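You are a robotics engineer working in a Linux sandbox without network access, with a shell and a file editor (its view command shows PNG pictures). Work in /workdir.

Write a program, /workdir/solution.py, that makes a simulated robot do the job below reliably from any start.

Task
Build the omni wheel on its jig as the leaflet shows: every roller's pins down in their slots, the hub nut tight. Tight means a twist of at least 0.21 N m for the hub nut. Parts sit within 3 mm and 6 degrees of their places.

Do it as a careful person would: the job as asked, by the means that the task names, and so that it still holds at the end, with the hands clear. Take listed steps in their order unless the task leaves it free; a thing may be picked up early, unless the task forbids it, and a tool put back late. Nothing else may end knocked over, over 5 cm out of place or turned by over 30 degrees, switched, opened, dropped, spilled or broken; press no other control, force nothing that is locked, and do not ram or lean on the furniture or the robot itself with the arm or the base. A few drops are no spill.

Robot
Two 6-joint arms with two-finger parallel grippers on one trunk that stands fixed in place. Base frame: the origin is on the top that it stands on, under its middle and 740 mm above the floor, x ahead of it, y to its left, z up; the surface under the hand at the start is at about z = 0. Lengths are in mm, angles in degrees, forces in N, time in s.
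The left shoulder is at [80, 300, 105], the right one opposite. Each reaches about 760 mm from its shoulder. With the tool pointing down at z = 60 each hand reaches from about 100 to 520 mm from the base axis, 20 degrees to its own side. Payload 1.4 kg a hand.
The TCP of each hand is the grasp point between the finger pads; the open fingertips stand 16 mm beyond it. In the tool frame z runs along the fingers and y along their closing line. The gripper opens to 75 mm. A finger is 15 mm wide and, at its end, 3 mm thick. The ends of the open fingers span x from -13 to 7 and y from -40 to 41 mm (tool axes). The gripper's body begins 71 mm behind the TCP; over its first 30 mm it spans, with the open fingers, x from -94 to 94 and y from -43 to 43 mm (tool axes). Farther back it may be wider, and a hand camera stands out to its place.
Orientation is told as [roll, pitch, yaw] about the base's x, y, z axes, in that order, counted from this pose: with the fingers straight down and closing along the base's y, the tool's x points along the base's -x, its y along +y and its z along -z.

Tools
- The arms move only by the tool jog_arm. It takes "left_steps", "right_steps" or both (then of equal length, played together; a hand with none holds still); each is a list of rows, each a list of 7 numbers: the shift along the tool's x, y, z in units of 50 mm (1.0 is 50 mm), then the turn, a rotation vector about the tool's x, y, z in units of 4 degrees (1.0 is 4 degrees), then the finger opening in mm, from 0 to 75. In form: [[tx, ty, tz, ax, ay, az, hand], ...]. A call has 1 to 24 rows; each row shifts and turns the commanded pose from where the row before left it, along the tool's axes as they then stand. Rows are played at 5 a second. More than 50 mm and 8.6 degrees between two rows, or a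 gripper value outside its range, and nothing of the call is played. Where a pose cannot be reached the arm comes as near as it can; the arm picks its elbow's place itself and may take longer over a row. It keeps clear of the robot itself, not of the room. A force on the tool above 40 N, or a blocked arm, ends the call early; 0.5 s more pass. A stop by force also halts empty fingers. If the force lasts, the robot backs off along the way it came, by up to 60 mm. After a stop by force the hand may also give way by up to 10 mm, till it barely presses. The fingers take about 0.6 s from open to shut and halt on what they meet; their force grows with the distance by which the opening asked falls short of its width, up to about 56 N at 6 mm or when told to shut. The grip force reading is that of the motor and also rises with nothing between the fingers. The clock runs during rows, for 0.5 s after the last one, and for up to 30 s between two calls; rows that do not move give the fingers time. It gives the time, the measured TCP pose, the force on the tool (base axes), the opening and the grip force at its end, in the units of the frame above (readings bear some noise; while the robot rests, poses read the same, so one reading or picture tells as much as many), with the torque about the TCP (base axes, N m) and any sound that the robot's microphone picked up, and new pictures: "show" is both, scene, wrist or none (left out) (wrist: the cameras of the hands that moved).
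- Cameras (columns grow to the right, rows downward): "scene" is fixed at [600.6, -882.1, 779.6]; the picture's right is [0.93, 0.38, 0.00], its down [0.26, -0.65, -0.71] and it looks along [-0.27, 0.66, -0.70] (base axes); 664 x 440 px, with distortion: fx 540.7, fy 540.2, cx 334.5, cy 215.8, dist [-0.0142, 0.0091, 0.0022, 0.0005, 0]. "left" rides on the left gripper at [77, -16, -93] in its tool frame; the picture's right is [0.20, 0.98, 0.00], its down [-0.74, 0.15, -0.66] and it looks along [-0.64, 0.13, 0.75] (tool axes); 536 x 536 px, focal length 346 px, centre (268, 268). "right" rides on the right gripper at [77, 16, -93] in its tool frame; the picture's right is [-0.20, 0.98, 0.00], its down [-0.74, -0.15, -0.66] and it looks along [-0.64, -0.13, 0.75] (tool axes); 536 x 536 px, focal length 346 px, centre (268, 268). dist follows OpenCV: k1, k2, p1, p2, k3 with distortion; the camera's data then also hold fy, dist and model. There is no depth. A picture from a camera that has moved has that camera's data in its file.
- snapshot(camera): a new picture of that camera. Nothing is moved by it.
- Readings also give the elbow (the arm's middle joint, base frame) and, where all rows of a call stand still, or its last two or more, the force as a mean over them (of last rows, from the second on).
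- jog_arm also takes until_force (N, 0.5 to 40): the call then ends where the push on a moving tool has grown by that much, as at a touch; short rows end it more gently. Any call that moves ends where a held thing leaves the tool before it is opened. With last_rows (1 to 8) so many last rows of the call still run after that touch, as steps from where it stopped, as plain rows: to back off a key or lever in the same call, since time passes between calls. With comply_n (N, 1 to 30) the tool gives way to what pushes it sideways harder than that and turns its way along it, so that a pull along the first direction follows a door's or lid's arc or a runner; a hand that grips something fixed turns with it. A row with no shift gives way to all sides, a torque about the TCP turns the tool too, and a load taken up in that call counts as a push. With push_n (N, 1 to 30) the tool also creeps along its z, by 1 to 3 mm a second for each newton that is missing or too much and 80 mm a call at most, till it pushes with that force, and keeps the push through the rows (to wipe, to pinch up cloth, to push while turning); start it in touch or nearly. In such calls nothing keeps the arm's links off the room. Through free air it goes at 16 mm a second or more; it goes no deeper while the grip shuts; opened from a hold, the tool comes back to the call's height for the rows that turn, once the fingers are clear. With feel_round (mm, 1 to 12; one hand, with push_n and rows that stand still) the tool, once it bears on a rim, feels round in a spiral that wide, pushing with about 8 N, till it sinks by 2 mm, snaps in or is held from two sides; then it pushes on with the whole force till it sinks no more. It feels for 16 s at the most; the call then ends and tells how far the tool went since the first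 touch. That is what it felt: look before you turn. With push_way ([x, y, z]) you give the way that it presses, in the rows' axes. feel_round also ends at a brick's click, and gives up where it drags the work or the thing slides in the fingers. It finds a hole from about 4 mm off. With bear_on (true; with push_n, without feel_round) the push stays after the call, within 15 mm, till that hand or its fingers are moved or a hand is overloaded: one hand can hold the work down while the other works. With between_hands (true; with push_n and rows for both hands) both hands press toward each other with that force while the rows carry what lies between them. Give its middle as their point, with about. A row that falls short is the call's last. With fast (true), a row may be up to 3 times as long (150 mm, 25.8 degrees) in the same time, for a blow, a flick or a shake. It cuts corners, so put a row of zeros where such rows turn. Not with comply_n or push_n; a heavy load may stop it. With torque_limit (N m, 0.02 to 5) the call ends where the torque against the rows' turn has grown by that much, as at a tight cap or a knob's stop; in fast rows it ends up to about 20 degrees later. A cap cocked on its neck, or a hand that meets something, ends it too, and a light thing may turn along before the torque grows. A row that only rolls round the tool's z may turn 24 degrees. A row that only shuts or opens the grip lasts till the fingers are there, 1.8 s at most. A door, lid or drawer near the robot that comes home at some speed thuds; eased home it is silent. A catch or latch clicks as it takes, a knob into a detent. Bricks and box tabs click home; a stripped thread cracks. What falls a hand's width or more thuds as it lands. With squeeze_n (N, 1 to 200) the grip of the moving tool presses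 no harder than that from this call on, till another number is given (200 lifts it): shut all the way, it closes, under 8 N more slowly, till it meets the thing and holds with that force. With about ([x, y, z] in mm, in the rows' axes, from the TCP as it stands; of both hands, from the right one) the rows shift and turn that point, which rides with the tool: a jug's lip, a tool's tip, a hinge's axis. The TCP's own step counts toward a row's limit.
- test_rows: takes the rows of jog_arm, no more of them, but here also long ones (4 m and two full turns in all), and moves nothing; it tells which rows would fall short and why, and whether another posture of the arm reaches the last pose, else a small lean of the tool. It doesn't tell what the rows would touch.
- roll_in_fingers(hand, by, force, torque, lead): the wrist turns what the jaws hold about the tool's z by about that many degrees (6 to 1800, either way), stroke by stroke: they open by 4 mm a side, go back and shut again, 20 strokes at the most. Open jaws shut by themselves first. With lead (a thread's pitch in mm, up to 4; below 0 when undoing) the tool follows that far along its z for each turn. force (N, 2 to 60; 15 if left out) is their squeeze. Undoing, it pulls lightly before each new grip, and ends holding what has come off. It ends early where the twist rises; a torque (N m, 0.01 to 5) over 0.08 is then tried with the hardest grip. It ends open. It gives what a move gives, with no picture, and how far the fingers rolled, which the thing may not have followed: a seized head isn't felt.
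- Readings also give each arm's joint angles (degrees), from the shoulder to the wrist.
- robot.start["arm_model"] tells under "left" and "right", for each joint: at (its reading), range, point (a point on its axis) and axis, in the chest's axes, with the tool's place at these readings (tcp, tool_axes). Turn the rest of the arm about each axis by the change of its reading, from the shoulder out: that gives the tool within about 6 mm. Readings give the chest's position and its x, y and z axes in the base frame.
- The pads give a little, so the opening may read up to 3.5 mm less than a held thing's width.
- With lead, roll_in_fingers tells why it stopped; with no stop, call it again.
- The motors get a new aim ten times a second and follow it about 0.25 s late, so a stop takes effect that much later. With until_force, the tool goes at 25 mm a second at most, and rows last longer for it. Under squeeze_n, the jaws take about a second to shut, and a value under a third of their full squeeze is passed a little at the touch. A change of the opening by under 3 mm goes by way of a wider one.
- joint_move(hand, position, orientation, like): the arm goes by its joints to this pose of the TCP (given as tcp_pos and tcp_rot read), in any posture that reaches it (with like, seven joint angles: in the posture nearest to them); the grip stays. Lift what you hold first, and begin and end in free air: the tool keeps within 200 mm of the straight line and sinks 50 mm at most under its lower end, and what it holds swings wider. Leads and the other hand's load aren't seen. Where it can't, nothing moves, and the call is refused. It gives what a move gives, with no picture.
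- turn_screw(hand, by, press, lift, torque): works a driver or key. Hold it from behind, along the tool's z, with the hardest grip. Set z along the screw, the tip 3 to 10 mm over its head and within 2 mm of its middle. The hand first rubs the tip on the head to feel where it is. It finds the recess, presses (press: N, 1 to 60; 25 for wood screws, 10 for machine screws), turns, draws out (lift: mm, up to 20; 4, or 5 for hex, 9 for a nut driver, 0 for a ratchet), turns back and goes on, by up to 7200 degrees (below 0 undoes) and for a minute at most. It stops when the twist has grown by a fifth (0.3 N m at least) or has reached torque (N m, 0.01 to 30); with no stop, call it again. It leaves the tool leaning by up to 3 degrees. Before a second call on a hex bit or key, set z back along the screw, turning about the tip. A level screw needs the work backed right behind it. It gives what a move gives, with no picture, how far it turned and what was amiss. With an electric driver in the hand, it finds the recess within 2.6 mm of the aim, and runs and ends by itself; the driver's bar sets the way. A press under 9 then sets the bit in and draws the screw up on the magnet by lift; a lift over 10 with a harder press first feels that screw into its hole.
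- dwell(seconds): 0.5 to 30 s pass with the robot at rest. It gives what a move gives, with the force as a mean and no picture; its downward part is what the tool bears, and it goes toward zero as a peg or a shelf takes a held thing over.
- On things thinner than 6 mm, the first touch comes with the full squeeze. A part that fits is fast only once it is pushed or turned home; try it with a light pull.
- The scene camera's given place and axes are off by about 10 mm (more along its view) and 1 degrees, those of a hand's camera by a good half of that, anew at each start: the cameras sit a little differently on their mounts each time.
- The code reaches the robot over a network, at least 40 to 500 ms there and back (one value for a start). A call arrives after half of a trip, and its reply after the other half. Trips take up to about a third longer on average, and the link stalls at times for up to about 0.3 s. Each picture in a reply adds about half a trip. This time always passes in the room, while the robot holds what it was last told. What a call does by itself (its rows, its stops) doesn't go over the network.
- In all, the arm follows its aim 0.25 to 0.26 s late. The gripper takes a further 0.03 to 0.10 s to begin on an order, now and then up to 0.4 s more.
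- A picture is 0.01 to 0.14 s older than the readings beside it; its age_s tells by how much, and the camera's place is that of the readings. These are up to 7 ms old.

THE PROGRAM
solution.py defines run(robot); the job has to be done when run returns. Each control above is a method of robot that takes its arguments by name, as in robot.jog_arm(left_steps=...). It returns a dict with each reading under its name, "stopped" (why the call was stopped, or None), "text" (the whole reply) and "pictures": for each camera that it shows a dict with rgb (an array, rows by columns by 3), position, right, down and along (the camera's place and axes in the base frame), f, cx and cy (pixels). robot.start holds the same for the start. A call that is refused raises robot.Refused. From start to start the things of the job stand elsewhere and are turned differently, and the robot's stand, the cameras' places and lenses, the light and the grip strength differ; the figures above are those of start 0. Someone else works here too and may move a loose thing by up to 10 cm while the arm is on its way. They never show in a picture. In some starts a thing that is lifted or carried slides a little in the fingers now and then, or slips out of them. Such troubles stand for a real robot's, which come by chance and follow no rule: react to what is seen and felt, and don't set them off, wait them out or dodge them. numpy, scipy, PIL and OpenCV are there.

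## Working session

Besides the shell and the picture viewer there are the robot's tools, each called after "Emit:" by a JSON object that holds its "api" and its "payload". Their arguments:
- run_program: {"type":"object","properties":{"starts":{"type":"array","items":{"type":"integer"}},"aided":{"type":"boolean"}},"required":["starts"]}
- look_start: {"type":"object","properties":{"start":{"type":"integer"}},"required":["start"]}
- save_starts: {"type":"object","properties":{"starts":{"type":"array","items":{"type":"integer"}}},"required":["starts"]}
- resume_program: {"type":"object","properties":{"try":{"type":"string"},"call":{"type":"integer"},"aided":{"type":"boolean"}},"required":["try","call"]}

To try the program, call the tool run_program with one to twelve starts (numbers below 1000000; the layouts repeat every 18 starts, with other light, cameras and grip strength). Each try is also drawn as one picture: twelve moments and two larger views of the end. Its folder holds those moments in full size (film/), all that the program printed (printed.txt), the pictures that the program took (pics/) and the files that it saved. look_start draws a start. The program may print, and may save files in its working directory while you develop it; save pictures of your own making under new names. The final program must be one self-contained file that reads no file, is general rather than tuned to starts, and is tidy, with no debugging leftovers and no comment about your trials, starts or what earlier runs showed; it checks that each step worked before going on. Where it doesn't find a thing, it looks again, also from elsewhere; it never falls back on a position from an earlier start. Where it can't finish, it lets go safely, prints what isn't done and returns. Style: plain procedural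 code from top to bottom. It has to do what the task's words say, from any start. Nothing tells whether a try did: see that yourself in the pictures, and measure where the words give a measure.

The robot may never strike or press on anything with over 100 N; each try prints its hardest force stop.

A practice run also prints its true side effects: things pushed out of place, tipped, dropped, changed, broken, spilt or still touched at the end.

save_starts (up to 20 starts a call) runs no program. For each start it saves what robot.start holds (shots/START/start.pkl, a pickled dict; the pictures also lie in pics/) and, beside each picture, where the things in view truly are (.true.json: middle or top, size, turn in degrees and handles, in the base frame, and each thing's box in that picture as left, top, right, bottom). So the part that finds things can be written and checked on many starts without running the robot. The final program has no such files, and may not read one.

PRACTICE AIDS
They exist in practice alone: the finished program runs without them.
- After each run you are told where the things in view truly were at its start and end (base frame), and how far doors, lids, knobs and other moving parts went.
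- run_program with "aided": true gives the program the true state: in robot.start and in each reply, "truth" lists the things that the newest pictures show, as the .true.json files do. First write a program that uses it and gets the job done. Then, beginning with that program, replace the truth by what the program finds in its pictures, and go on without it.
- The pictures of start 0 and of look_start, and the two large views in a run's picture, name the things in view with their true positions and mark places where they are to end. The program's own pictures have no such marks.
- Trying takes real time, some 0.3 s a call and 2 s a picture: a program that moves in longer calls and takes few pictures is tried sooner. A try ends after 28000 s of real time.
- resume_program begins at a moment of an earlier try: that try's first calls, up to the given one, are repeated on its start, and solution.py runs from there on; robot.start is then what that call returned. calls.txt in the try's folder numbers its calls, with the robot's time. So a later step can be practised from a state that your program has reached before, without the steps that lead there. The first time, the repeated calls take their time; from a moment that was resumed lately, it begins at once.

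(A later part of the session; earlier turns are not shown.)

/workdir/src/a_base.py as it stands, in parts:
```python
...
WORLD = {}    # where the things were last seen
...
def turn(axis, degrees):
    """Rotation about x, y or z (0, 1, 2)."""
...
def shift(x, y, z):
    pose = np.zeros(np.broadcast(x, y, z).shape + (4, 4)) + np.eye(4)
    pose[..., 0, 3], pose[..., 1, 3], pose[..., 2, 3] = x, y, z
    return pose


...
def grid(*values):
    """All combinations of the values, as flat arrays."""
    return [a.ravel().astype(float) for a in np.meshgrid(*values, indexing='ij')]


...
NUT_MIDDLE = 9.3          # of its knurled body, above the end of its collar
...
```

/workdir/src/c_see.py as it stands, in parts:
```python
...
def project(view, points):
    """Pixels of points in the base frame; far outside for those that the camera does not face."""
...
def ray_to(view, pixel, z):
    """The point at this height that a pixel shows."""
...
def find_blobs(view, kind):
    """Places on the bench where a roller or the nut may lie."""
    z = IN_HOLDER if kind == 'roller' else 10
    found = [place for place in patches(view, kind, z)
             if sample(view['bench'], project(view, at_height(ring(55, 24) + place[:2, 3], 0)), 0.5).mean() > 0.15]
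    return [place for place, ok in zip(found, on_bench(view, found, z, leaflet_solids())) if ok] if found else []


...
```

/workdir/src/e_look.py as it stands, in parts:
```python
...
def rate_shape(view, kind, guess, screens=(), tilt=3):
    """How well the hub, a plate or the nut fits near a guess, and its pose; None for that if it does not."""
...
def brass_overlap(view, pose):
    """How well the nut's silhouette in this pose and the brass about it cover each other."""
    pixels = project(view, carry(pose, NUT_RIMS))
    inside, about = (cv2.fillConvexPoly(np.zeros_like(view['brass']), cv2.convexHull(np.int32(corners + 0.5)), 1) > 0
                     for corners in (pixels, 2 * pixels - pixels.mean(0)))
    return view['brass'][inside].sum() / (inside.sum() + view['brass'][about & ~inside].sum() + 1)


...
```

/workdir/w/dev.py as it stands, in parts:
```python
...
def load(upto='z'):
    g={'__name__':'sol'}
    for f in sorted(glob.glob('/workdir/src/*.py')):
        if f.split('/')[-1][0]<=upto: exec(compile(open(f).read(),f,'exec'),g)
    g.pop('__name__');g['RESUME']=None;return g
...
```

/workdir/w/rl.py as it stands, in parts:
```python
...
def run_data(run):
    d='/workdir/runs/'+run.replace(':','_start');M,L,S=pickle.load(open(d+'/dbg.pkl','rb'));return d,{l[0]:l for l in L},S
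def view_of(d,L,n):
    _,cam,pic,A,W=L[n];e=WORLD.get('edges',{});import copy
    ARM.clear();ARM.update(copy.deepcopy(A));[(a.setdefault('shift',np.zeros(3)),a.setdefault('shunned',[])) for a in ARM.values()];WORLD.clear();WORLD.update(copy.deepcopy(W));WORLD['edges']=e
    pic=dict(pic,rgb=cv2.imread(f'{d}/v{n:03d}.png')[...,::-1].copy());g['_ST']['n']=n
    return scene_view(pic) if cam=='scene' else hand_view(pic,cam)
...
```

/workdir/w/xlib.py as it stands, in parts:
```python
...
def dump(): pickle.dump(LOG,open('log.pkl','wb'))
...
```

```bash
cd /workdir; cat src/c_see.py; cat w/t62.py w/t60.py w/rl.py
```

```text
# ---------------------------------------------------------------- pictures

def colour_gain(picture):
    """Gains that give the bench top its usual blue in this camera's pictures."""
    rgb = picture['rgb'].astype(np.float32)
    blue = (rgb[..., 2] - rgb[..., 0]) / (rgb.sum(2) + 30)
    return np.float32([78, 100, 125]) / np.median(rgb[blue > 0.6 * np.percentile(blue, 92)], 0)


def camera_pose(picture):
    pose = shift(*picture['position'])
    pose[:3, :3] = Rotation.from_matrix(np.c_[picture['right'], picture['down'], picture['along']]).as_matrix()
    return pose


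def make_view(picture, gain, pose, hand=None):
    """A picture with its camera and with maps of the colours that matter, each from 0 to 1."""
    rgb = cv2.GaussianBlur(picture['rgb'].astype(np.float32) * gain, (0, 0), 0.6)
    red, green, blue = cv2.split(rgb)
    total = red + green + blue + 15
    bench = np.clip(((blue - red) / total - 0.04) / 0.06, 0, 1)
    orange = np.clip(((red - green) / total - 0.12) / 0.1, 0, 1) * (red - green > 1.25 * (green - blue))
    brass = np.clip(((green - blue) / total - 0.08) / 0.08, 0, 1) * (red - green < 1.25 * (green - blue)) * (red > green)
    shade = total / np.median(total[bench > 0.9]) if (bench > 0.9).mean() > 0.05 else total / 330
    return {'pose': pose, 'hand': hand, 'size': np.array(red.shape[::-1]),
            'focal': np.array([picture['f'], picture.get('fy', picture['f'])]),
            'middle': np.array([picture['cx'], picture['cy']]) - 0.5, 'dist': picture.get('dist', np.zeros(5)),
            'tones': 255 * (rgb / 255) ** 0.7, 'warmth': red - blue, 'bench': bench, 'orange': orange, 'brass': brass,
            'dark': np.clip((0.75 - shade) / 0.2, 0, 1) * (1 - brass),
            'light': np.clip((shade - 0.8) / 0.3, 0, 1) * (1 - bench) * (1 - orange),
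            'hidden': np.zeros(red.shape, np.uint8)}


def project(view, points):
    """Pixels of points in the base frame; far outside for those that the camera does not face."""
    local = (points - view['pose'][:3, 3]) @ view['pose'][:3, :3]
    x, y = np.moveaxis(local[..., :2] / np.maximum(local[..., 2:], 1), -1, 0)
    k1, k2, p1, p2, k3 = view['dist']
    r2 = np.minimum(x * x + y * y, 1.5)
    radial = 1 + r2 * (k1 + r2 * (k2 + r2 * k3))
    bent = np.stack([x * radial + 2 * p1 * x * y + p2 * (r2 + 2 * x * x),
                     y * radial + 2 * p2 * x * y + p1 * (r2 + 2 * y * y)], -1)
    return np.where(local[..., 2:] > 5, np.clip(bent * view['focal'] + view['middle'], -3000, 3000), -3000)


def ray_to(view, pixel, z):
    """The point at this height that a pixel shows."""
    (fx, fy), (cx, cy) = view['focal'], view['middle']
    flat = cv2.undistortPoints(np.array([[pixel]], float), np.array([[fx, 0, cx], [0, fy, cy], [0, 0, 1]]),
                               np.array(view['dist'], float))[0, 0]
    ray, eye = view['pose'][:3, :3] @ [*flat, 1], view['pose'][:3, 3]
    return eye + ray * (z - eye[2]) / min(ray[2], -1e-3)


def sample(image, pixels, outside=0.0):
    pixels = np.atleast_3d(pixels) if pixels.ndim == 3 else pixels[None]
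    return cv2.remap(image, np.float32(pixels), None, cv2.INTER_LINEAR, borderValue=outside)


def in_sight(view, points, border=4):
    """Which points lie in the picture and not behind the robot."""
    pixels = project(view, points)
    inside = ((pixels > border) & (pixels < view['size'] - 1 - border)).all(-1)
    if len(points):
        in_front = carry(inverse(view['tool']), points)[:, 0] > 8.5 if view['hand'] else False
        inside &= in_front | (sample(view['hidden'], pixels)[0] == 0)
    return inside


def behind(eye, points, solids):
    """Which points are inside one of these solids, or hidden from the eye by one."""
    reach = np.linalg.norm(eye - points, axis=1, keepdims=True)
    rays = points[:, None] + unit(eye - points)[:, None] * np.minimum(np.arange(0, 500, 12.0), reach - 30)[..., None]
    return distances(rays, np.zeros(rays.shape[1]), solids)[:, 1:].min(1) < 4


def scene_view(picture):
    """The view of the fixed camera with the robot masked."""
    view = make_view(picture, WORLD['gain'], WORLD['scene_fix'] @ camera_pose(picture))
    balls = [(shift(13, 0, 98) @ turn(1, -18.9) @ [0, 0, z, 1], 22) for z in range(0, 500, 20)]
    balls += [((8, 0, 25), 50), ((10, 0, 70), 35), ((-115, 0, 630), 75)]
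    for hand in HANDS:
        balls += list(zip(*arm_spheres(hand, posture_now(hand)))) + [((*BASE[hand], z), 50) for z in (30, 90, 150)]
        balls += [(point, 8) for point in carry(tool_now(hand), finger_points(ARM[hand]['opening']))]
    for centre, radius in balls:
        centre = np.array(centre[:3], float)
        size = max(radius + 4, 14) * view['focal'][0] / max((centre - view['pose'][:3, 3]) @ view['pose'][:3, 2], 100)
        cv2.circle(view['hidden'], tuple(np.int32(project(view, centre[None])[0]).tolist()), int(size + 1), 1, -1)
    return view


# ---------------------------------------------------------------- fitting outlines

def edge_offsets(image, pixels, normals, span):
    """How far along each normal the nearest strong edge lies, and where there is one.

    In a picture of one channel only edges count at which it falls along the normal.
    """
    steps = np.arange(-span - 1, span + 1.01, 0.5)
    tangents = normals[:, ::-1] * [-1, 1]
    profile = sum(cv2.remap(image, np.float32((pixels + k * tangents)[:, None] + normals[:, None] * steps[:, None]),
                            None, cv2.INTER_CUBIC, borderMode=cv2.BORDER_REPLICATE) for k in (-1, 0, 1)) / 3
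    change = profile[:, :-2] - profile[:, 2:]
    slope = np.linalg.norm(change, axis=2) if image.ndim == 3 else np.maximum(change, 0)
    peak = (slope[:, 1:-1] >= slope[:, 2:]) & (slope[:, 1:-1] > slope[:, :-2])
    best = np.argmax(peak * np.sqrt(slope[:, 1:-1]) * np.exp(-(steps[2:-2] / span) ** 2), 1)
    rows = np.arange(len(pixels))
    a, b, c = (slope[rows, best + k] for k in range(3))
    return steps[2:-2][best] + 0.25 * (a - c) / np.minimum(a - 2 * b + c, -1e-6), peak[rows, best] & (b > 5)


def drawn(view, pose, outline):
    """The outline's points that can be seen: in its own frame, as pixels, and their normals in the picture."""
    points, tangents = outline(pose)
    seen = in_sight(view, carry(pose, points))
    points, tangents = points[seen], tangents[seen]
    pixels = project(view, carry(pose, points))
    onward = project(view, carry(pose, points + 0.2 * tangents)) - pixels
    return points, pixels, unit(onward[:, ::-1] * [1, -1])


def fit(view, image, outline, guess, sigma, spans, start=None):
    """Moves a pose till its outline lies on the picture's edges.

    sigma tells how far it may stray from the guess (mm, degrees). Returns the pose and the
    share of the outline that found its edge.
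    """
    pose, share = guess if start is None else start, 0.0
    for span in spans:
        points, pixels, normals = drawn(view, pose, outline)
        if len(points) < 12:
            return pose, 0.0
        offsets, found = edge_offsets(image, pixels, normals, span)
        targets, scale = pixels + normals * offsets[:, None], max(0.35, span / 5)
        for _ in range(4):
            trials = np.array([pose] + [pose @ from_step(0.05 * e) for e in np.eye(6)])
            misses = ((project(view, carry(trials, points)) - targets) * normals).sum(-1)
            miss, jacobian = misses[0], (misses[1:] - misses[0]) / 0.05
            weight = found / (scale ** 2 + miss ** 2) * min(1, 60 / len(points))
            pull = to_step(inverse(guess) @ pose) / np.square(sigma)
            pose = pose @ from_step(-np.linalg.solve((jacobian * weight) @ jacobian.T + np.diag(1 / np.square(sigma)),
                                                     (jacobian * weight) @ miss + pull))
        share = np.mean(found & (np.abs(miss) < 0.9))
    return pose, share


def slide(view, outline, pose, reach, yaws=(0,)):
    """Shifts a pose across the picture, by up to so many pixels, to where most edges run its way."""
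    dx, dy = (cv2.Sobel(view['tones'], -1, *order) / 8 for order in ((1, 0), (0, 1)))
    maps = np.array([cv2.GaussianBlur(np.minimum(np.linalg.norm(dx * np.cos(a) + dy * np.sin(a), axis=2), 10), (0, 0), 1.5)
                     for a in np.arange(6, dtype=np.float32) * np.pi / 6])
    maps = np.pad(maps - maps.mean(0), ((0, 0), (reach, reach), (reach, reach)))
    eye, best = view['pose'][:3, 3], (-np.inf, pose)
    for yaw, farther in zip(*grid(yaws, (-0.03, 0, 0.03) if reach > 12 else (0,))):
        trial = shift(*farther * (pose[:3, 3] - eye)) @ pose @ turn(2, yaw)
        points, pixels, normals = drawn(view, trial, outline)
        if len(points) < 12:
            continue
        kinds = np.round(np.arctan2(normals[:, 1], normals[:, 0]) / np.pi * 6).astype(int) % 6
        marks = list(zip(kinds, np.round(pixels).astype(int)))[::len(points) // 250 + 1]
        score = sum(maps[k, y:y + 2 * reach + 1, x:x + 2 * reach + 1] for k, (x, y) in marks) / len(marks)
        if score.max() > best[0]:
            offset = np.array(np.unravel_index(score.argmax(), score.shape))[::-1] - reach
            depth = (carry(trial, points).mean(0) - eye) @ view['pose'][:3, 2]
            best = score.max(), shift(*view['pose'][:3, :2] @ (offset * depth / view['focal'])) @ trial
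    return best[1]


def shape_edges(kind):
    """Points and tangents along the fixed edges of a shape, and a bitmap of each of its prisms."""
    if kind not in WORLD['edges']:
        lines, bitmaps = [], []
        for corners, z0, z1, shown in SHAPES[kind]:
            after = np.roll(corners, -1, 0)
            sharp = np.maximum(np.hypot(*corners.T), np.hypot(*after.T)) > (20 if 'u' in shown or len(corners) > 48 else 0)
            for letters, z in (('b', z0), ('th', z1)):
                if set(letters) & set(shown):
                    lines += list(zip(at_height(corners[sharp], z), at_height(after[sharp], z)))
            if 'u' in shown:
                bend = (unit(after - corners) * unit(corners - np.roll(corners, 1, 0))).sum(1) < 0.8
                lines += list(zip(at_height(corners[bend & sharp], z0), at_height(corners[bend & sharp], z1)))
            bitmap = cv2.fillPoly(np.zeros((640, 640), np.uint8), [np.int32(corners * 5 + 320.5)], 1)
            bitmaps.append((cv2.erode(bitmap, np.ones((3, 3), np.uint8)), z0, z1))
        points = [np.linspace(a, b, int(np.linalg.norm(b - a) / 1.8) + 3)[1:-1] for a, b in lines]
        tangents = [np.tile(unit(b - a), (len(p), 1)) for (a, b), p in zip(lines, points)]
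        WORLD['edges'][kind] = np.vstack(points), np.vstack(tangents), bitmaps
    return WORLD['edges'][kind]


def unhidden(kind, points, eye):
    """Which points the eye sees past the shape; all in the shape's frame."""
    seen, rays = np.ones(len(points), bool), eye - points
    for bitmap, z0, z1 in shape_edges(kind)[2]:
        if z1 > z0:
            part = (np.linspace(z0 + 0.15, z1 - 0.15, int(min(z1 - z0, 12)) + 3)[:, None] - points[:, 2]) / rays[:, 2]
            cell = np.clip((points[:, :2] + part[..., None] * rays[:, :2]) * 5 + 320.5, 0, 639).astype(int)
            seen &= ~((part > 0.001) & (bitmap[cell[..., 1], cell[..., 0]] > 0)).any(0)
    return seen


def shape_outline(view, kind, screens=()):
    """Gives for a pose the edges of a plate or the nut that neither it, rollers nor the screens hide."""
    covered = cv2.dilate(view['orange'], np.ones((7, 7), np.uint8))

    def outline(pose):
        eye = (inverse(pose) @ view['pose'])[:3, 3]
        points, tangents, _ = shape_edges(kind)
        for corners, z0, z1, shown in SHAPES[kind]:
            if 's' in shown:
                radius = corners[0, 0]
                angle, side, z = np.arctan2(eye[1], eye[0]), *grid((-1, 1), np.arange(z0 + 1.5, z1 - 1, 1.5))
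                angle = angle + side * np.arccos(min(radius / np.hypot(*eye[:2]), 1))
                points = np.vstack([points, np.c_[radius * np.cos(angle), radius * np.sin(angle), z]])
                tangents = np.vstack([tangents, np.tile([0, 0, 1], (len(z), 1))])
        seen = unhidden(kind, points, eye)
        if kind not in ('nut', 'collar'):
            seen &= sample(covered, project(view, carry(pose, points)))[0] < 0.5
        for other, place in screens:
            seen &= unhidden(other, carry(inverse(place) @ pose, points), (inverse(place) @ view['pose'])[:3, 3])
        return points[seen], tangents[seen]
    return outline


def roller_outline(view, bare=False):
    """Gives for a pose the outline of a roller's barrel; of a bare one also the underside of its near end."""
    def outline(pose):
        eye = (inverse(pose) @ view['pose'])[:3, 3]
        x = np.linspace(1.5 - BARREL_HALF, BARREL_HALF - 1.5, 22)
        slope = -2 * (BARREL - BARREL_END) * x / BARREL_HALF ** 2
        radius, facing = BARREL + slope * x / 2, np.arctan2(eye[2], eye[1])
        width = np.arccos(np.clip((radius + slope * (eye[0] - x)) / np.hypot(*eye[1:]), -1, 1))
        curves = [np.c_[x, radius * np.cos(facing + s * width), radius * np.sin(facing + s * width)] for s in (-1, 1)]
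        for end, side in [(-1, 0), (1, 0)] + [(np.sign(eye[0]), np.pi)] * bool(bare and abs(eye[0]) > 2 * BARREL_HALF):
            arc = facing + side + np.linspace(-1.1, 1.1, 14)
            curves.append(np.c_[np.full(14, end * BARREL_HALF), BARREL_END * np.cos(arc), BARREL_END * np.sin(arc)])
        points, tangents = np.vstack(curves), np.vstack([np.gradient(c, axis=0) for c in curves])
        outward = np.sign((np.cross(tangents, eye - points) * points).sum(1))
        return points, -unit(tangents) * outward[:, None]
    return outline


# ---------------------------------------------------------------- the hand cameras

FINGER_EDGES = np.array([[[7.1, 2.7, 16], [7.2, 7.5, -11.7]], [[7.2, 7.5, -11.7], [7.4, 26.3, -57.3]],
                         [[-5.6, -0.3, 13.9], [-51.2, 2.3, -37.4]]])


def find_eye(view, tool, opening):
    """Where the hand's camera really sits in the tool's frame, from the fingers in its picture."""
    ends = np.vstack([(FINGER_EDGES + [0, opening / 2, 0]) * [1, side, 1] for side in (-1, 1)])
    eye = inverse(tool) @ view['pose']
    points = carry(inverse(eye), np.vstack([np.linspace(a, b, 26)[3:-3] for a, b in ends]))
    tangents = np.repeat(unit(ends[:, 1] - ends[:, 0]), 20, 0) @ eye[:3, :3]
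    dx, dy = (cv2.Sobel(view['tones'], -1, *order) / 8 for order in ((1, 0), (0, 1)))
    strength = cv2.GaussianBlur(np.minimum(np.sqrt((dx ** 2 + dy ** 2).sum(2)), 14), (0, 0), 2)
    steps = np.arange(-15, 15.1, 1.25)
    trials = view['pose'] @ shift(*grid(steps, steps, steps))
    score = sample(strength, project(view, carry(trials, points))).mean(1)
    fits = [fit(view, view['tones'], lambda _: (points, tangents), view['pose'], [6, 6, 6, 0.4, 0.4, 0.4],
                (6, 4, 2, 2), trials[k]) for k in np.argsort(-score)[:16:4]]
    pose, share = max(fits, key=lambda f: f[1])
    return eye @ inverse(pose) @ view['pose'], share


def hand_view(picture, hand):
    """The view of a hand's camera, placed by the arm's posture, with its gripper masked."""
    arm, tool = ARM[hand], tool_now(hand)
    view = make_view(picture, arm['gain'], tool @ arm['eye'], hand)
    view['tool'] = tool
    tip = [[7.3, -0.5, 17], [7.3, 3, 17], [-6, -0.5, 15], [-6, 3, 15]]
    knee = [[7.3, -0.5, -12], [7.3, 7.8, -12], [-29, -0.5, -12], [-29, 7.8, -12]]
    root = [[7.3, -0.5, -62], [7.3, 29, -62], [-72, 2, -62], [-72, 29, -62]]
    hulls = [(np.array(part) + [0, arm['opening'] / 2, 0]) * [1, side, 1] for part in (tip + knee, knee + root) for side in (-1, 1)]
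    hulls.append(np.stack(grid((-96, 12), (-60, 60), (-63, -90)), 1))
    for hull in hulls:
        cv2.fillConvexPoly(view['hidden'], cv2.convexHull(np.int32(project(view, carry(tool, hull)))), 1)
    view['hidden'] = cv2.dilate(view['hidden'], np.ones((5, 5), np.uint8))
    return view


# ---------------------------------------------------------------- searching the bench

def match(view, centre, reach, step, marks, yaws):
    """Best places for a pattern of marks (map, height, points, weight) near a centre: (score, pose)."""
    pad = int(max(np.hypot(*mark[2].T).max() for mark in marks) / step) + 2
    count = int(reach / step)
    x, y = np.meshgrid(*(c + np.arange(-count - pad, count + pad + 1) * step for c in centre[:2]))
    score = np.zeros((len(yaws), 2 * count + 1, 2 * count + 1), np.float32)
    for name, z, points, weight in marks:
        signed = (2 * view[name] - 1) * (view['hidden'] == 0)
        top = sample(np.float32(signed), project(view, np.dstack([x, y, np.full(x.shape, z)])))
        for k, yaw in enumerate(yaws):
            cells = np.round(points @ turn(2, yaw)[:2, :2].T / step).astype(int) + pad
            kernel = np.zeros((2 * pad + 1, 2 * pad + 1), np.float32)
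            np.add.at(kernel, (cells[:, 1], cells[:, 0]), weight / len(points))
            score[k] += cv2.matchTemplate(top, kernel, cv2.TM_CCORR)
    best, found = score.max(0) / sum(abs(mark[3]) for mark in marks), []
    for _ in range(5):
        row, column = np.unravel_index(best.argmax(), best.shape)
        place = shift(x[row + pad, column + pad], y[row + pad, column + pad], 0)
        found.append((best.max(), place @ turn(2, yaws[score[:, row, column].argmax()])))
        cv2.circle(best, (int(column), int(row)), int(50 / step), -1, -1)
    return found


def star_points():
    """Points on a plate's spokes, and points between them."""
    points = np.stack(grid(np.arange(-66, 67, 2), np.arange(-66, 67, 2)), 1)
    depth = np.array([cv2.pointPolygonTest(np.float32(star(False)), (x, y), True) for x, y in points])
    return points[depth > 1], points[(depth < -4) & (np.hypot(*points.T) < 62)]


def plate_marks(kind):
    spokes, between = star_points()
    if kind == 'hub':
        return [('dark', 52, spokes, 1), ('dark', 50, between, -0.7), ('bench', 8, ring(45, 40), -0.7),
                ('bench', 0, ring(88, 40), 0.3)]
    if kind == 'cover':
        return [('dark', 6, spokes, 1), ('bench', 4, between, 1)]
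    return [('light', 20, spokes, 1), ('light', 8, spokes @ turn(2, 36)[:2, :2], 0.5), ('bench', 10, ring(76, 40), 1)]


def find_on_top(view, kind, centre, z, reach):
    """Likely poses of the hub or a plate that lies at this height, over other parts."""
    colour, top = ('light', z + 20) if kind == 'middle' else ('dark', z + (52 if kind == 'hub' else 6))
    spokes, between = star_points()
    found = match(view, centre, reach, 2.0, [(colour, top, spokes, 1), (colour, top, between, -0.6)], np.arange(0, 72, 4))
    return [shift(0, 0, z) @ pose for score, pose in found[:2] if score > 0.25]


def on_bench(view, poses, z, solids):
    """Which of these places are in reach and in plain sight, in front of these solids."""
    points = at_height(np.array([pose[:2, 3] for pose in poses]), z)
    near = np.min([np.linalg.norm(points[:, :2] - BASE[hand], axis=1) for hand in HANDS], 0) < 860
    return near & in_sight(view, points) & ~behind(view['pose'][:3, 3], points, solids)


def find_plates(view, kind, centre, reach):
    """Likely places of the hub or a plate, the best first."""
    step = 2.0 if view['hand'] else 3.0
    found = match(view, centre, reach, step, plate_marks(kind), np.arange(0, 72, 6))
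    free = on_bench(view, [pose for _, pose in found], 50 if kind == 'hub' else 12, room_solids())
    return [(score, pose) for (score, pose), ok in zip(found, free) if ok and score > (0.35 if view['hand'] else 0.55)]


def patches(view, kind, z):
    """Places at this height of the patches that have the colour and about the size of a roller or the nut."""
    colour, area, most = (view['orange'], 700, 6) if kind == 'roller' else (view['brass'], 800, 2)
    mask = np.uint8(colour * view.get('unexplained', 1) > 0.5)
    mask = cv2.morphologyEx(mask, cv2.MORPH_CLOSE, np.ones((3, 3) if view['hand'] else (1, 1), np.uint8))
    _, _, stats, centres = cv2.connectedComponentsWithStats(mask, connectivity=4)
    found = []
    for pixels, centre in zip(stats[1:, cv2.CC_STAT_AREA], centres[1:]):
        point = ray_to(view, centre, z)
        depth = (point - view['pose'][:3, 3]) @ view['pose'][:3, 2]
        if pixels > 10 and 0.22 < pixels * (depth / view['focal'][0]) ** 2 / area < most:
            found.append(shift(*point))
    return found


def find_blobs(view, kind):
    """Places on the bench where a roller or the nut may lie."""
    z = IN_HOLDER if kind == 'roller' else 10
    found = [place for place in patches(view, kind, z)
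             if sample(view['bench'], project(view, at_height(ring(55, 24) + place[:2, 3], 0)), 0.5).mean() > 0.15]
    return [place for place, ok in zip(found, on_bench(view, found, z, leaflet_solids())) if ok] if found else []


def find_leaflet(view):
    """Score and pose of the leaflet: the middle of its front edge, y pointing to the wall."""
    blur = (2 * int(view['focal'][0] / 110) + 1,) * 2
    view['print'] = np.clip(cv2.blur(view['orange'], blur) * 5, 0, 1)
    view['ink'] = np.clip(cv2.blur(1 - np.maximum(view['light'], view['bench']), blur) * 2, 0, 1)
    view['paper'] = cv2.dilate(view['light'], np.ones((3, 3), np.uint8))
    row, gutters = np.linspace(-195, 195, 27), [-198, -100, 0, 198]
    marks = [('bench', -25, row, 2), ('paper', 8, row, 1), ('paper', 115, row, 1), ('paper', 250, row[13:], 0.5),
             ('paper', 60, gutters, 0.7), ('paper', 175, gutters, 0.7), ('ink', 165, [-148, -50], 0.7),
             ('ink', 58, [-148, 48, 146], 1), ('print', 58, [48, 125, 170], 1.5), ('print', 170, [-50, 146], 1),
             ('print', 170, [-148, 48], -0.5), ('paper', 150, [-232, 232], -0.7), ('paper', 295, row, -0.5)]
    marks = [(name, max(z, 0), np.c_[x, np.full(len(x), 0.51 * z if z > 0 else z)], weight) for name, z, x, weight in marks]
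    _, rough = match(view, (350, 0), 650, 9.0, marks, np.arange(0, 360, 4))[0]
    return match(view, rough[:2, 3], 40, 3.0, marks, heading(rough) + np.arange(-8, 9))[0]


from rl import *
g['log']=print
def over(d,n,v,P,tag=''):
    im=cv2.imread(f'{d}/v{n:03d}.png');im=np.uint8(255*(im/255.)**.65)
    px=drawn(v,P,shape_outline(v,'nut'))[1];c=project(v,carry(P,np.array([[0,0,9.]])))[0];r=max(np.ptp(px,axis=0).max()*.8,30) if len(px) else 40
    M=np.float32([[150/r,0,150-c[0]*150/r],[0,150/r,150-c[1]*150/r]]);o=cv2.warpAffine(im,M,(300,300),flags=cv2.INTER_CUBIC)
    for u in np.vstack([px,drawn(v,P,shape_outline(v,'collar',[('nut',P)]))[1]])[::2]: cv2.circle(o,tuple(np.int32(M@[*u,1]).tolist()),1,(0,255,0),-1)
    cv2.putText(o,tag,(3,14),0,.45,(0,255,255),1)
    return o
if __name__=='__main__':
  d,L,S=run_data('022:74');ims=[]
  for n in (183,190):
    v=view_of(d,L,n);WORLD['edges']={};WORLD['loose']=[]
    scan(v,('nut',))
    for tag,px,P in g['_SK'][n]:
        if 'NONE' not in tag: ims.append(over(d,n,v,P,f'{n} {tag}'));print(n,tag,carry(P,np.array([[0,0,9.3]])),P[:3,2])
  mont(ims,4)
from rl import *
import sys
g['log']=lambda *a:None
res=[]
for d0 in sorted(glob.glob('/workdir/runs/0[12][0269]_start*')):
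    run=d0.split('/')[-1].replace('_start',':')
    if int(run[:3])<16 or not os.path.exists(d0+'/dbg.pkl'): continue
    d,L,S=run_data(run);k=0
    for n in sorted(S):
        sk=[t for t in S[n] if t[0].startswith('nut') and 'NONE' not in t[0]]
        if not sk or n not in L or not os.path.exists(f'{d}/v{n:03d}.png'): continue
        P=sk[-1][2]
        if P[2,3]>60 and run!='016:28': continue
        v=view_of(d,L,n);WORLD['edges']={}
        over=P@shift(0,0,2*NUT_MIDDLE)@turn(0,180)
        res.append((run,n,P[2,3],np.linalg.norm(v['pose'][:3,3]-P[:3,3]),collar_evidence(v,P),collar_evidence(v,over),sk[-1][0]))
pickle.dump(res,open('/workdir/w/collar.pkl','wb'))
up=[r for r in res if not(r[0]=='016:28' and r[1]>=174)]
dn=[r for r in res if (r[0]=='016:28' and r[1]>=174)]
print(len(up),np.percentile([r[5]-r[4] for r in up],[0,5,50,95,99,100]))
for r in sorted(up,key=lambda r:r[4]-r[5])[:10]: print(r)
print(len(dn),np.array([r[5]-r[4] for r in dn]))
print('shares up',np.percentile([float(r[6].split()[-1]) for r in up],[0,5,25,50]))
from dev import *
import os;os.chdir('/tmp')
globals().update(g:=load())
def run_data(run):
    d='/workdir/runs/'+run.replace(':','_start');M,L,S=pickle.load(open(d+'/dbg.pkl','rb'));return d,{l[0]:l for l in L},S
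def view_of(d,L,n):
    _,cam,pic,A,W=L[n];e=WORLD.get('edges',{});import copy
    ARM.clear();ARM.update(copy.deepcopy(A));[(a.setdefault('shift',np.zeros(3)),a.setdefault('shunned',[])) for a in ARM.values()];WORLD.clear();WORLD.update(copy.deepcopy(W));WORLD['edges']=e
    pic=dict(pic,rgb=cv2.imread(f'{d}/v{n:03d}.png')[...,::-1].copy());g['_ST']['n']=n
    return scene_view(pic) if cam=='scene' else hand_view(pic,cam)
def nearest_slot(wheel,load,layer=0):
    c=[seat(layer,k)@turn(2,a) for k in range(5) for a in (0,180)]
    return min(c,key=lambda s:np.abs(to_step(inverse(wheel@s)@load)[[0,1,5]]).sum())
```

```bash
cd /workdir/w; cat ed.py; cat dev.py | head -40; cat > t64.py <<'EOF'
# all scan views of a loose nut in old runs: list the candidate fits
from t62 import *
import sys
g['log']=lambda *a:None
def cands(view,place):
    fits=[rate_shape(view,'nut',place@shift(0,0,-NUT_MIDDLE))]
    yaw,tilt=grid(np.arange(0,360,10),(30,60,90,120))
    higher=shift(*ray_to(view,project(view,place[None,:3,3])[0],place[2,3]+5))
    guesses=higher@turn(2,yaw)@turn(1,tilt)@shift(0,0,-NUT_MIDDLE)
    if fits[0][0]<0.85:
        fits+=[rate_shape(view,'nut',guess,tilt=8) for guess in sorted(guesses,key=lambda guess:-brass_overlap(view,guess))[:8]]
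    return [(k,s,brass_overlap(view,p),p) for k,(s,p) in enumerate(fits) if p is not None]
res=[]
for d0 in sorted(glob.glob('/workdir/runs/0[12][02369]_start*')):
    run=d0.split('/')[-1].replace('_start',':')
    if int(run[:3])<16 or not os.path.exists(d0+'/dbg.pkl'): continue
    d,L,S=run_data(run)
    for n in sorted(S):
        sk=[t for t in S[n] if t[0].startswith('nut')]
        if not sk or n not in L or not os.path.exists(f'{d}/v{n:03d}.png'): continue
        if sk[-1][2][2,3]>40 or any(a['held'] for a in L[n][3].values()): continue
        v=view_of(d,L,n);WORLD['edges']={}
        if v['hand'] is None: continue
        for B in find_blobs(v,'nut'):
            dist=np.linalg.norm(B[:3,3]-v['pose'][:3,3])
            if dist<420: res.append((run,n,dist,cands(v,B)))
pickle.dump(res,open('/workdir/w/nutc.pkl','wb'))
print(len(res))
EOF
time python3 t64.py
```

```text
def sub(f,*pairs):
    p='/workdir/src/'+f;s=open(p).read()
    for a,b in zip(pairs[::2],pairs[1::2]):
        assert s.count(a)==1,(f,s.count(a),a)
        s=s.replace(a,b)
    open(p,'w').write(s)
def func(f,name,text):
    import re
    p='/workdir/src/'+f;s=open(p).read();a=s.index('def '+name+'(');m=re.search(r'\n\n\n(?=\S)',s[a:]);b=a+m.end() if m else len(s)
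    open(p,'w').write(s[:a]+(text.strip('\n')+('\n\n\n' if m else '\n') if text else '')+s[b:])
import glob,pickle,json,numpy as np,cv2,sys,time
np.set_printoptions(suppress=True,linewidth=170,precision=2)
def load(upto='z'):
    g={'__name__':'sol'}
    for f in sorted(glob.glob('/workdir/src/*.py')):
        if f.split('/')[-1][0]<=upto: exec(compile(open(f).read(),f,'exec'),g)
    g.pop('__name__');g['RESUME']=None;return g
def start(s): return pickle.load(open(f'/workdir/shots/{s}/start.pkl','rb'))
def truth(s):
    out={}
    for k in (s%18,s%18+18):
      for f in glob.glob(f'/workdir/shots/{k}/pics/*.true.json'):
        for t in json.load(open(f))['things']: out[(t['name'],round(t['centre'][0]/4),round(t['centre'][1]/4))]=t
    return list(out.values())
def mont(ims,cols,path='/workdir/w/a.png'):
    h=max(i.shape[0] for i in ims);w=max(i.shape[1] for i in ims);M=np.zeros(((len(ims)+cols-1)//cols*h,cols*w,3),np.uint8)
    for k,i in enumerate(ims): M[k//cols*h:k//cols*h+i.shape[0],k%cols*w:k%cols*w+i.shape[1]]=i
    cv2.imwrite(path,M)
256
real	5m0.770s
user	4m30.236s
sys	0m12.570s
```

```bash
cd /workdir/w; cat > t65.py <<'EOF'
from dev import *
res=pickle.load(open('/workdir/w/nutc.pkl','rb'))
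def lean(p): return np.degrees(np.arccos(np.clip(p[2,2],-1,1)))
print(sum(not r[3] for r in res),'no fit', [(r[0],r[1],int(r[2])) for r in res if not r[3]])
for run,n,dist,c in res:
    if not c: continue
    if c[0][0]==0 and c[0][1]>0.75 and c[0][2]>0.7 and not run.startswith('023'): continue
    c0=[x for x in c if x[0]==0]
    rest=sorted([x for x in c if x[0]],key=lambda x:-x[1]-x[2])[:4]
    print(run,n,int(dist),'flat',[f'{x[1]:.2f} {x[2]:.2f} {lean(x[3]):.0f} z{(x[3]@[0,0,9.3,1])[2]:.0f}' for x in c0],[f'{x[1]:.2f} {x[2]:.2f} {lean(x[3]):.0f} z{(x[3]@[0,0,9.3,1])[2]:.0f}' for x in rest])
ok=[c[0] for run,n,d,c in res if c and c[0][0]==0 and not run.startswith('023')]
print(np.percentile([x[1] for x in ok],[0,5,25,50]),np.percentile([x[2] for x in ok],[0,5,25,50]))
EOF
python3 t65.py
```

```text
8 no fit [('016:25', 179, 231), ('016:25', 181, 229), ('016:25', 187, 229), ('016:33', 193, 118), ('019:38', 154, 105), ('023:0', 61, 115), ('023:11', 61, 113), ('023:8', 54, 107)]
016:21 177 218 flat ['0.72 0.90 3 z14'] ['0.65 0.91 140 z7', '0.65 0.90 140 z7', '0.64 0.91 139 z7', '0.62 0.90 140 z7']
016:23 188 163 flat ['0.73 0.75 1 z13'] ['0.62 0.81 78 z2']
016:23 189 134 flat ['0.75 0.72 1 z14'] []
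016:28 159 222 flat ['0.70 0.90 8 z6'] ['0.72 0.90 133 z-1', '0.65 0.91 133 z-2', '0.64 0.91 46 z1', '0.63 0.91 134 z-2']
016:28 161 214 flat ['0.67 0.88 6 z6'] ['0.65 0.89 136 z-1', '0.63 0.89 46 z3', '0.63 0.88 134 z1', '0.64 0.88 132 z2']
016:28 174 218 flat ['0.65 0.86 1 z6'] ['0.78 0.87 130 z3', '0.78 0.86 129 z3', '0.76 0.87 132 z4', '0.76 0.87 130 z3']
016:33 186 365 flat ['0.77 0.68 2 z8'] []
019:39 153 219 flat ['0.63 0.90 7 z12'] ['0.75 0.90 133 z5', '0.72 0.90 133 z6', '0.70 0.91 135 z4', '0.67 0.90 135 z4']
019:40 187 219 flat ['0.68 0.91 6 z7'] ['0.67 0.91 137 z-0', '0.65 0.91 136 z-0', '0.64 0.91 136 z-0', '0.63 0.91 47 z3']
019:41 202 216 flat ['0.91 0.70 1 z15'] []
019:41 203 172 flat ['0.82 0.68 1 z15'] ['0.68 0.85 76 z6', '0.70 0.83 77 z4']
019:41 204 144 flat ['0.86 0.63 1 z15'] []
019:43 149 217 flat ['0.71 0.86 2 z10'] ['0.65 0.91 137 z2', '0.61 0.91 130 z1']
019:44 204 220 flat ['0.69 0.86 1 z10'] ['0.73 0.92 154 z1', '0.68 0.91 132 z2', '0.66 0.91 134 z2', '0.63 0.90 127 z1']
019:44 205 158 flat ['0.75 0.77 2 z9'] ['0.63 0.83 100 z6', '0.61 0.82 96 z3']
019:46 158 219 flat ['0.73 0.91 1 z9'] ['0.76 0.91 4 z8', '0.76 0.91 3 z8', '0.75 0.91 1 z9', '0.75 0.91 1 z8']
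019:47 140 220 flat ['0.75 0.87 2 z10'] ['0.67 0.94 136 z-1', '0.65 0.94 141 z-2', '0.65 0.93 127 z2']
019:48 151 280 flat [] ['0.72 0.90 127 z-3', '0.67 0.91 134 z-4', '0.65 0.92 43 z-3']
019:51 161 365 flat ['0.78 0.61 2 z8'] []
019:51 168 119 flat ['0.87 0.56 0 z9'] []
020:57 169 220 flat ['0.75 0.80 2 z12'] ['0.78 0.79 3 z11', '0.63 0.89 136 z-1']
020:59 186 215 flat ['0.75 0.81 2 z14'] ['0.75 0.81 3 z14', '0.62 0.90 132 z3']
020:60 141 219 flat ['0.75 0.88 3 z8'] ['0.86 0.92 151 z-6', '0.69 0.91 141 z-5', '0.69 0.91 128 z-4', '0.67 0.91 130 z-3']
020:60 142 173 flat ['0.74 0.89 2 z11'] ['0.71 0.89 132 z8', '0.67 0.90 136 z8', '0.69 0.77 89 z-3', '0.64 0.79 91 z-3']
020:61 147 220 flat ['0.73 0.85 2 z12'] ['0.67 0.92 144 z2', '0.65 0.92 138 z3', '0.61 0.92 130 z3']
020:63 150 220 flat ['0.67 0.73 2 z8'] ['0.68 0.72 123 z1', '0.67 0.72 122 z1', '0.65 0.72 123 z1', '0.66 0.72 123 z0']
020:68 151 218 flat ['0.68 0.90 7 z7'] ['0.74 0.90 133 z3', '0.67 0.89 139 z-2', '0.66 0.90 137 z-2', '0.63 0.91 45 z1']
020:69 153 120 flat ['0.88 0.70 0 z9'] []
020:70 152 140 flat ['0.89 0.70 1 z11'] []
020:71 148 219 flat ['0.69 0.89 6 z10'] ['0.67 0.91 137 z2', '0.66 0.91 136 z1', '0.67 0.90 136 z1', '0.66 0.91 46 z4']
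022:73 155 221 flat ['0.72 0.85 1 z12'] ['0.72 0.91 136 z3', '0.69 0.91 134 z5', '0.65 0.91 132 z5', '0.63 0.91 45 z5']
022:73 157 222 flat [] ['0.72 0.92 138 z3', '0.71 0.90 135 z3', '0.63 0.91 50 z5', '0.64 0.90 42 z4']
022:74 159 126 flat ['0.61 0.72 1 z9'] []
022:77 186 221 flat ['0.68 0.87 1 z5'] ['0.71 0.87 0 z6', '0.64 0.78 120 z24', '0.63 0.77 119 z26', '0.62 0.77 61 z25']
022:79 164 217 flat [] ['0.65 0.92 136 z1', '0.67 0.90 124 z8', '0.61 0.91 133 z1']
022:86 148 218 flat ['0.70 0.64 6 z8'] ['0.73 0.65 151 z-0', '0.72 0.65 150 z-0', '0.72 0.65 152 z0', '0.69 0.65 152 z1']
022:86 151 216 flat ['0.69 0.84 4 z8'] ['0.79 0.85 145 z1', '0.71 0.85 147 z-0', '0.68 0.85 144 z2', '0.69 0.84 146 z1']
022:87 156 365 flat ['0.86 0.63 1 z8'] []
022:87 162 166 flat ['0.90 0.69 1 z9'] []
023:0 13 223 flat ['0.87 0.80 1 z13'] []
023:0 15 168 flat ['0.96 0.82 1 z10'] []
023:0 16 131 flat ['0.87 0.85 1 z10'] []
023:0 21 221 flat ['0.80 0.84 2 z9'] ['0.68 0.89 143 z-4', '0.63 0.85 123 z10']
023:0 22 161 flat ['0.97 0.84 1 z10'] []
023:0 23 128 flat ['0.85 0.86 1 z10'] []
023:0 28 222 flat ['0.79 0.84 2 z9'] ['0.68 0.89 134 z-3', '0.63 0.88 131 z-2']
023:0 29 164 flat ['0.90 0.87 1 z9'] []
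023:0 30 129 flat ['0.87 0.86 1 z10'] []
023:0 35 215 flat ['0.85 0.81 1 z13'] ['0.84 0.81 1 z13', '0.82 0.81 1 z14']
023:0 36 168 flat ['0.89 0.80 1 z10'] []
023:0 37 132 flat ['0.88 0.84 1 z10'] []
023:0 42 222 flat ['0.80 0.85 2 z8'] ['0.68 0.89 141 z-4', '0.66 0.88 131 z-2', '0.65 0.88 128 z-2']
023:0 43 162 flat ['0.90 0.79 1 z10'] []
023:0 44 130 flat ['0.86 0.80 1 z11'] []
023:0 51 220 flat ['0.68 0.56 9 z5'] []
023:0 52 166 flat ['0.76 0.86 2 z9'] ['0.78 0.86 4 z10', '0.64 0.83 90 z-3']
023:0 53 131 flat ['0.88 0.84 2 z9'] []
023:0 58 235 flat ['0.85 0.77 1 z8'] ['0.76 0.84 102 z-2', '0.74 0.82 100 z7', '0.73 0.83 102 z3', '0.68 0.85 22 z-0']
023:0 60 156 flat ['0.79 0.84 1 z5'] []
023:11 13 218 flat ['0.82 0.79 1 z14'] ['0.71 0.81 140 z13', '0.68 0.80 139 z13', '0.69 0.79 13 z15', '0.63 0.79 43 z15']
023:11 15 170 flat ['0.87 0.85 1 z11'] []
023:11 16 136 flat ['0.88 0.86 1 z10'] []
023:11 21 219 flat ['0.73 0.86 2 z11'] ['0.73 0.94 152 z-1', '0.69 0.94 144 z-2', '0.76 0.86 5 z10', '0.63 0.94 137 z-1']
023:11 22 171 flat ['0.83 0.84 0 z11'] []
023:11 23 139 flat ['0.87 0.86 2 z11'] []
023:11 28 216 flat ['0.90 0.80 2 z14'] []
023:11 29 169 flat ['0.88 0.85 1 z11'] []
023:11 30 136 flat ['0.89 0.87 1 z10'] []
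023:11 35 218 flat ['0.76 0.86 2 z11'] ['0.71 0.94 147 z-1', '0.68 0.94 135 z1', '0.65 0.93 135 z-0']
023:11 36 170 flat ['0.86 0.84 0 z11'] []
023:11 37 135 flat ['0.83 0.84 1 z10'] []
023:11 42 218 flat ['0.87 0.79 1 z14'] []
023:11 43 167 flat ['0.94 0.86 1 z10'] []
023:11 44 135 flat ['0.85 0.86 1 z10'] []
023:11 49 216 flat [] ['0.63 0.91 143 z-1', '0.62 0.91 141 z-1']
023:11 51 220 flat ['0.73 0.88 6 z8'] ['0.69 0.89 139 z-1', '0.68 0.89 137 z-0', '0.65 0.90 136 z-0', '0.64 0.90 46 z3']
023:11 52 173 flat ['0.89 0.76 2 z12'] []
023:11 53 139 flat ['0.89 0.81 1 z12'] []
023:11 58 247 flat ['0.82 0.82 2 z6'] ['0.69 0.82 99 z10', '0.68 0.82 95 z11', '0.70 0.81 95 z11', '0.64 0.84 27 z8']
023:11 60 157 flat ['0.81 0.87 1 z3'] []
023:11 66 221 flat [] ['0.70 0.77 93 z14', '0.81 0.64 87 z14']
023:11 68 219 flat [] ['0.82 0.77 90 z12', '0.78 0.80 89 z12', '0.76 0.65 92 z16', '0.65 0.65 92 z14']
023:11 70 177 flat [] ['0.84 0.75 91 z16', '0.84 0.75 91 z16', '0.77 0.77 88 z16', '0.75 0.77 88 z15']
023:11 71 143 flat [] ['0.89 0.83 90 z16', '0.87 0.83 89 z17', '0.84 0.83 92 z15', '0.74 0.83 87 z15']
023:11 76 222 flat ['0.79 0.85 1 z9'] ['0.69 0.91 134 z-2', '0.68 0.90 130 z-1', '0.64 0.91 48 z-0', '0.61 0.91 53 z1']
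023:11 77 172 flat ['0.83 0.79 2 z11'] ['0.71 0.80 8 z12', '0.71 0.80 9 z12']
023:11 78 139 flat ['0.89 0.77 2 z11'] []
023:8 13 219 flat ['0.80 0.85 2 z9'] ['0.69 0.93 150 z-6']
023:8 15 165 flat ['0.88 0.80 0 z11'] []
023:8 16 133 flat ['0.84 0.81 0 z10'] ['0.71 0.82 4 z10']
023:8 21 220 flat ['0.92 0.80 1 z13'] []
023:8 22 164 flat ['0.90 0.84 1 z10'] []
023:8 23 130 flat ['0.88 0.84 2 z9'] []
023:8 28 219 flat ['0.81 0.86 3 z7'] ['0.71 0.89 20 z-4', '0.70 0.90 20 z-4', '0.71 0.89 20 z-4', '0.69 0.89 20 z-4']
023:8 29 165 flat ['0.80 0.83 2 z10'] ['0.68 0.89 101 z5', '0.68 0.89 105 z1', '0.66 0.90 104 z3', '0.67 0.88 105 z2']
023:8 30 131 flat ['0.81 0.84 1 z10'] []
023:8 35 220 flat ['0.77 0.82 2 z10'] ['0.80 0.82 4 z9', '0.77 0.82 4 z9', '0.64 0.90 45 z-1', '0.66 0.85 121 z12']
023:8 36 166 flat ['0.89 0.80 1 z11'] []
023:8 37 132 flat ['0.90 0.82 0 z10'] []
023:8 42 219 flat ['0.85 0.80 2 z12'] ['0.87 0.80 4 z12', '0.68 0.82 125 z14', '0.62 0.84 122 z13']
023:8 43 167 flat ['0.83 0.82 1 z10'] ['0.74 0.89 100 z5', '0.70 0.88 99 z6', '0.68 0.87 100 z5', '0.64 0.87 99 z5']
023:8 44 130 flat ['0.90 0.79 1 z9'] []
023:8 51 222 flat ['0.74 0.84 2 z6'] ['0.66 0.83 124 z11', '0.67 0.82 120 z0', '0.61 0.85 123 z5']
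023:8 53 153 flat ['0.80 0.88 6 z6'] ['0.61 0.33 29 z20', '0.65 0.25 26 z23', '0.62 0.23 28 z19']
023:8 59 221 flat [] ['0.84 0.66 91 z13', '0.84 0.66 91 z13', '0.84 0.66 91 z13', '0.86 0.60 90 z14']
023:8 61 172 flat [] ['0.72 0.83 89 z11', '0.78 0.76 91 z15', '0.80 0.68 91 z17']
023:8 62 137 flat [] ['0.84 0.73 91 z15', '0.83 0.73 91 z15', '0.63 0.69 117 z18']
023:8 67 221 flat ['0.81 0.84 2 z9'] ['0.75 0.89 127 z-1', '0.71 0.88 23 z1', '0.70 0.88 21 z-1', '0.66 0.87 24 z1']
023:8 68 165 flat ['0.90 0.79 2 z10'] []
023:8 69 131 flat ['0.96 0.84 1 z9'] []
023:8 74 272 flat ['0.91 0.82 0 z7'] []
023:8 75 164 flat ['0.85 0.82 0 z14'] []
023:8 76 136 flat ['0.90 0.84 0 z14'] []
[0.61 0.69 0.78 0.84] [0.56 0.7  0.78 0.81]
```

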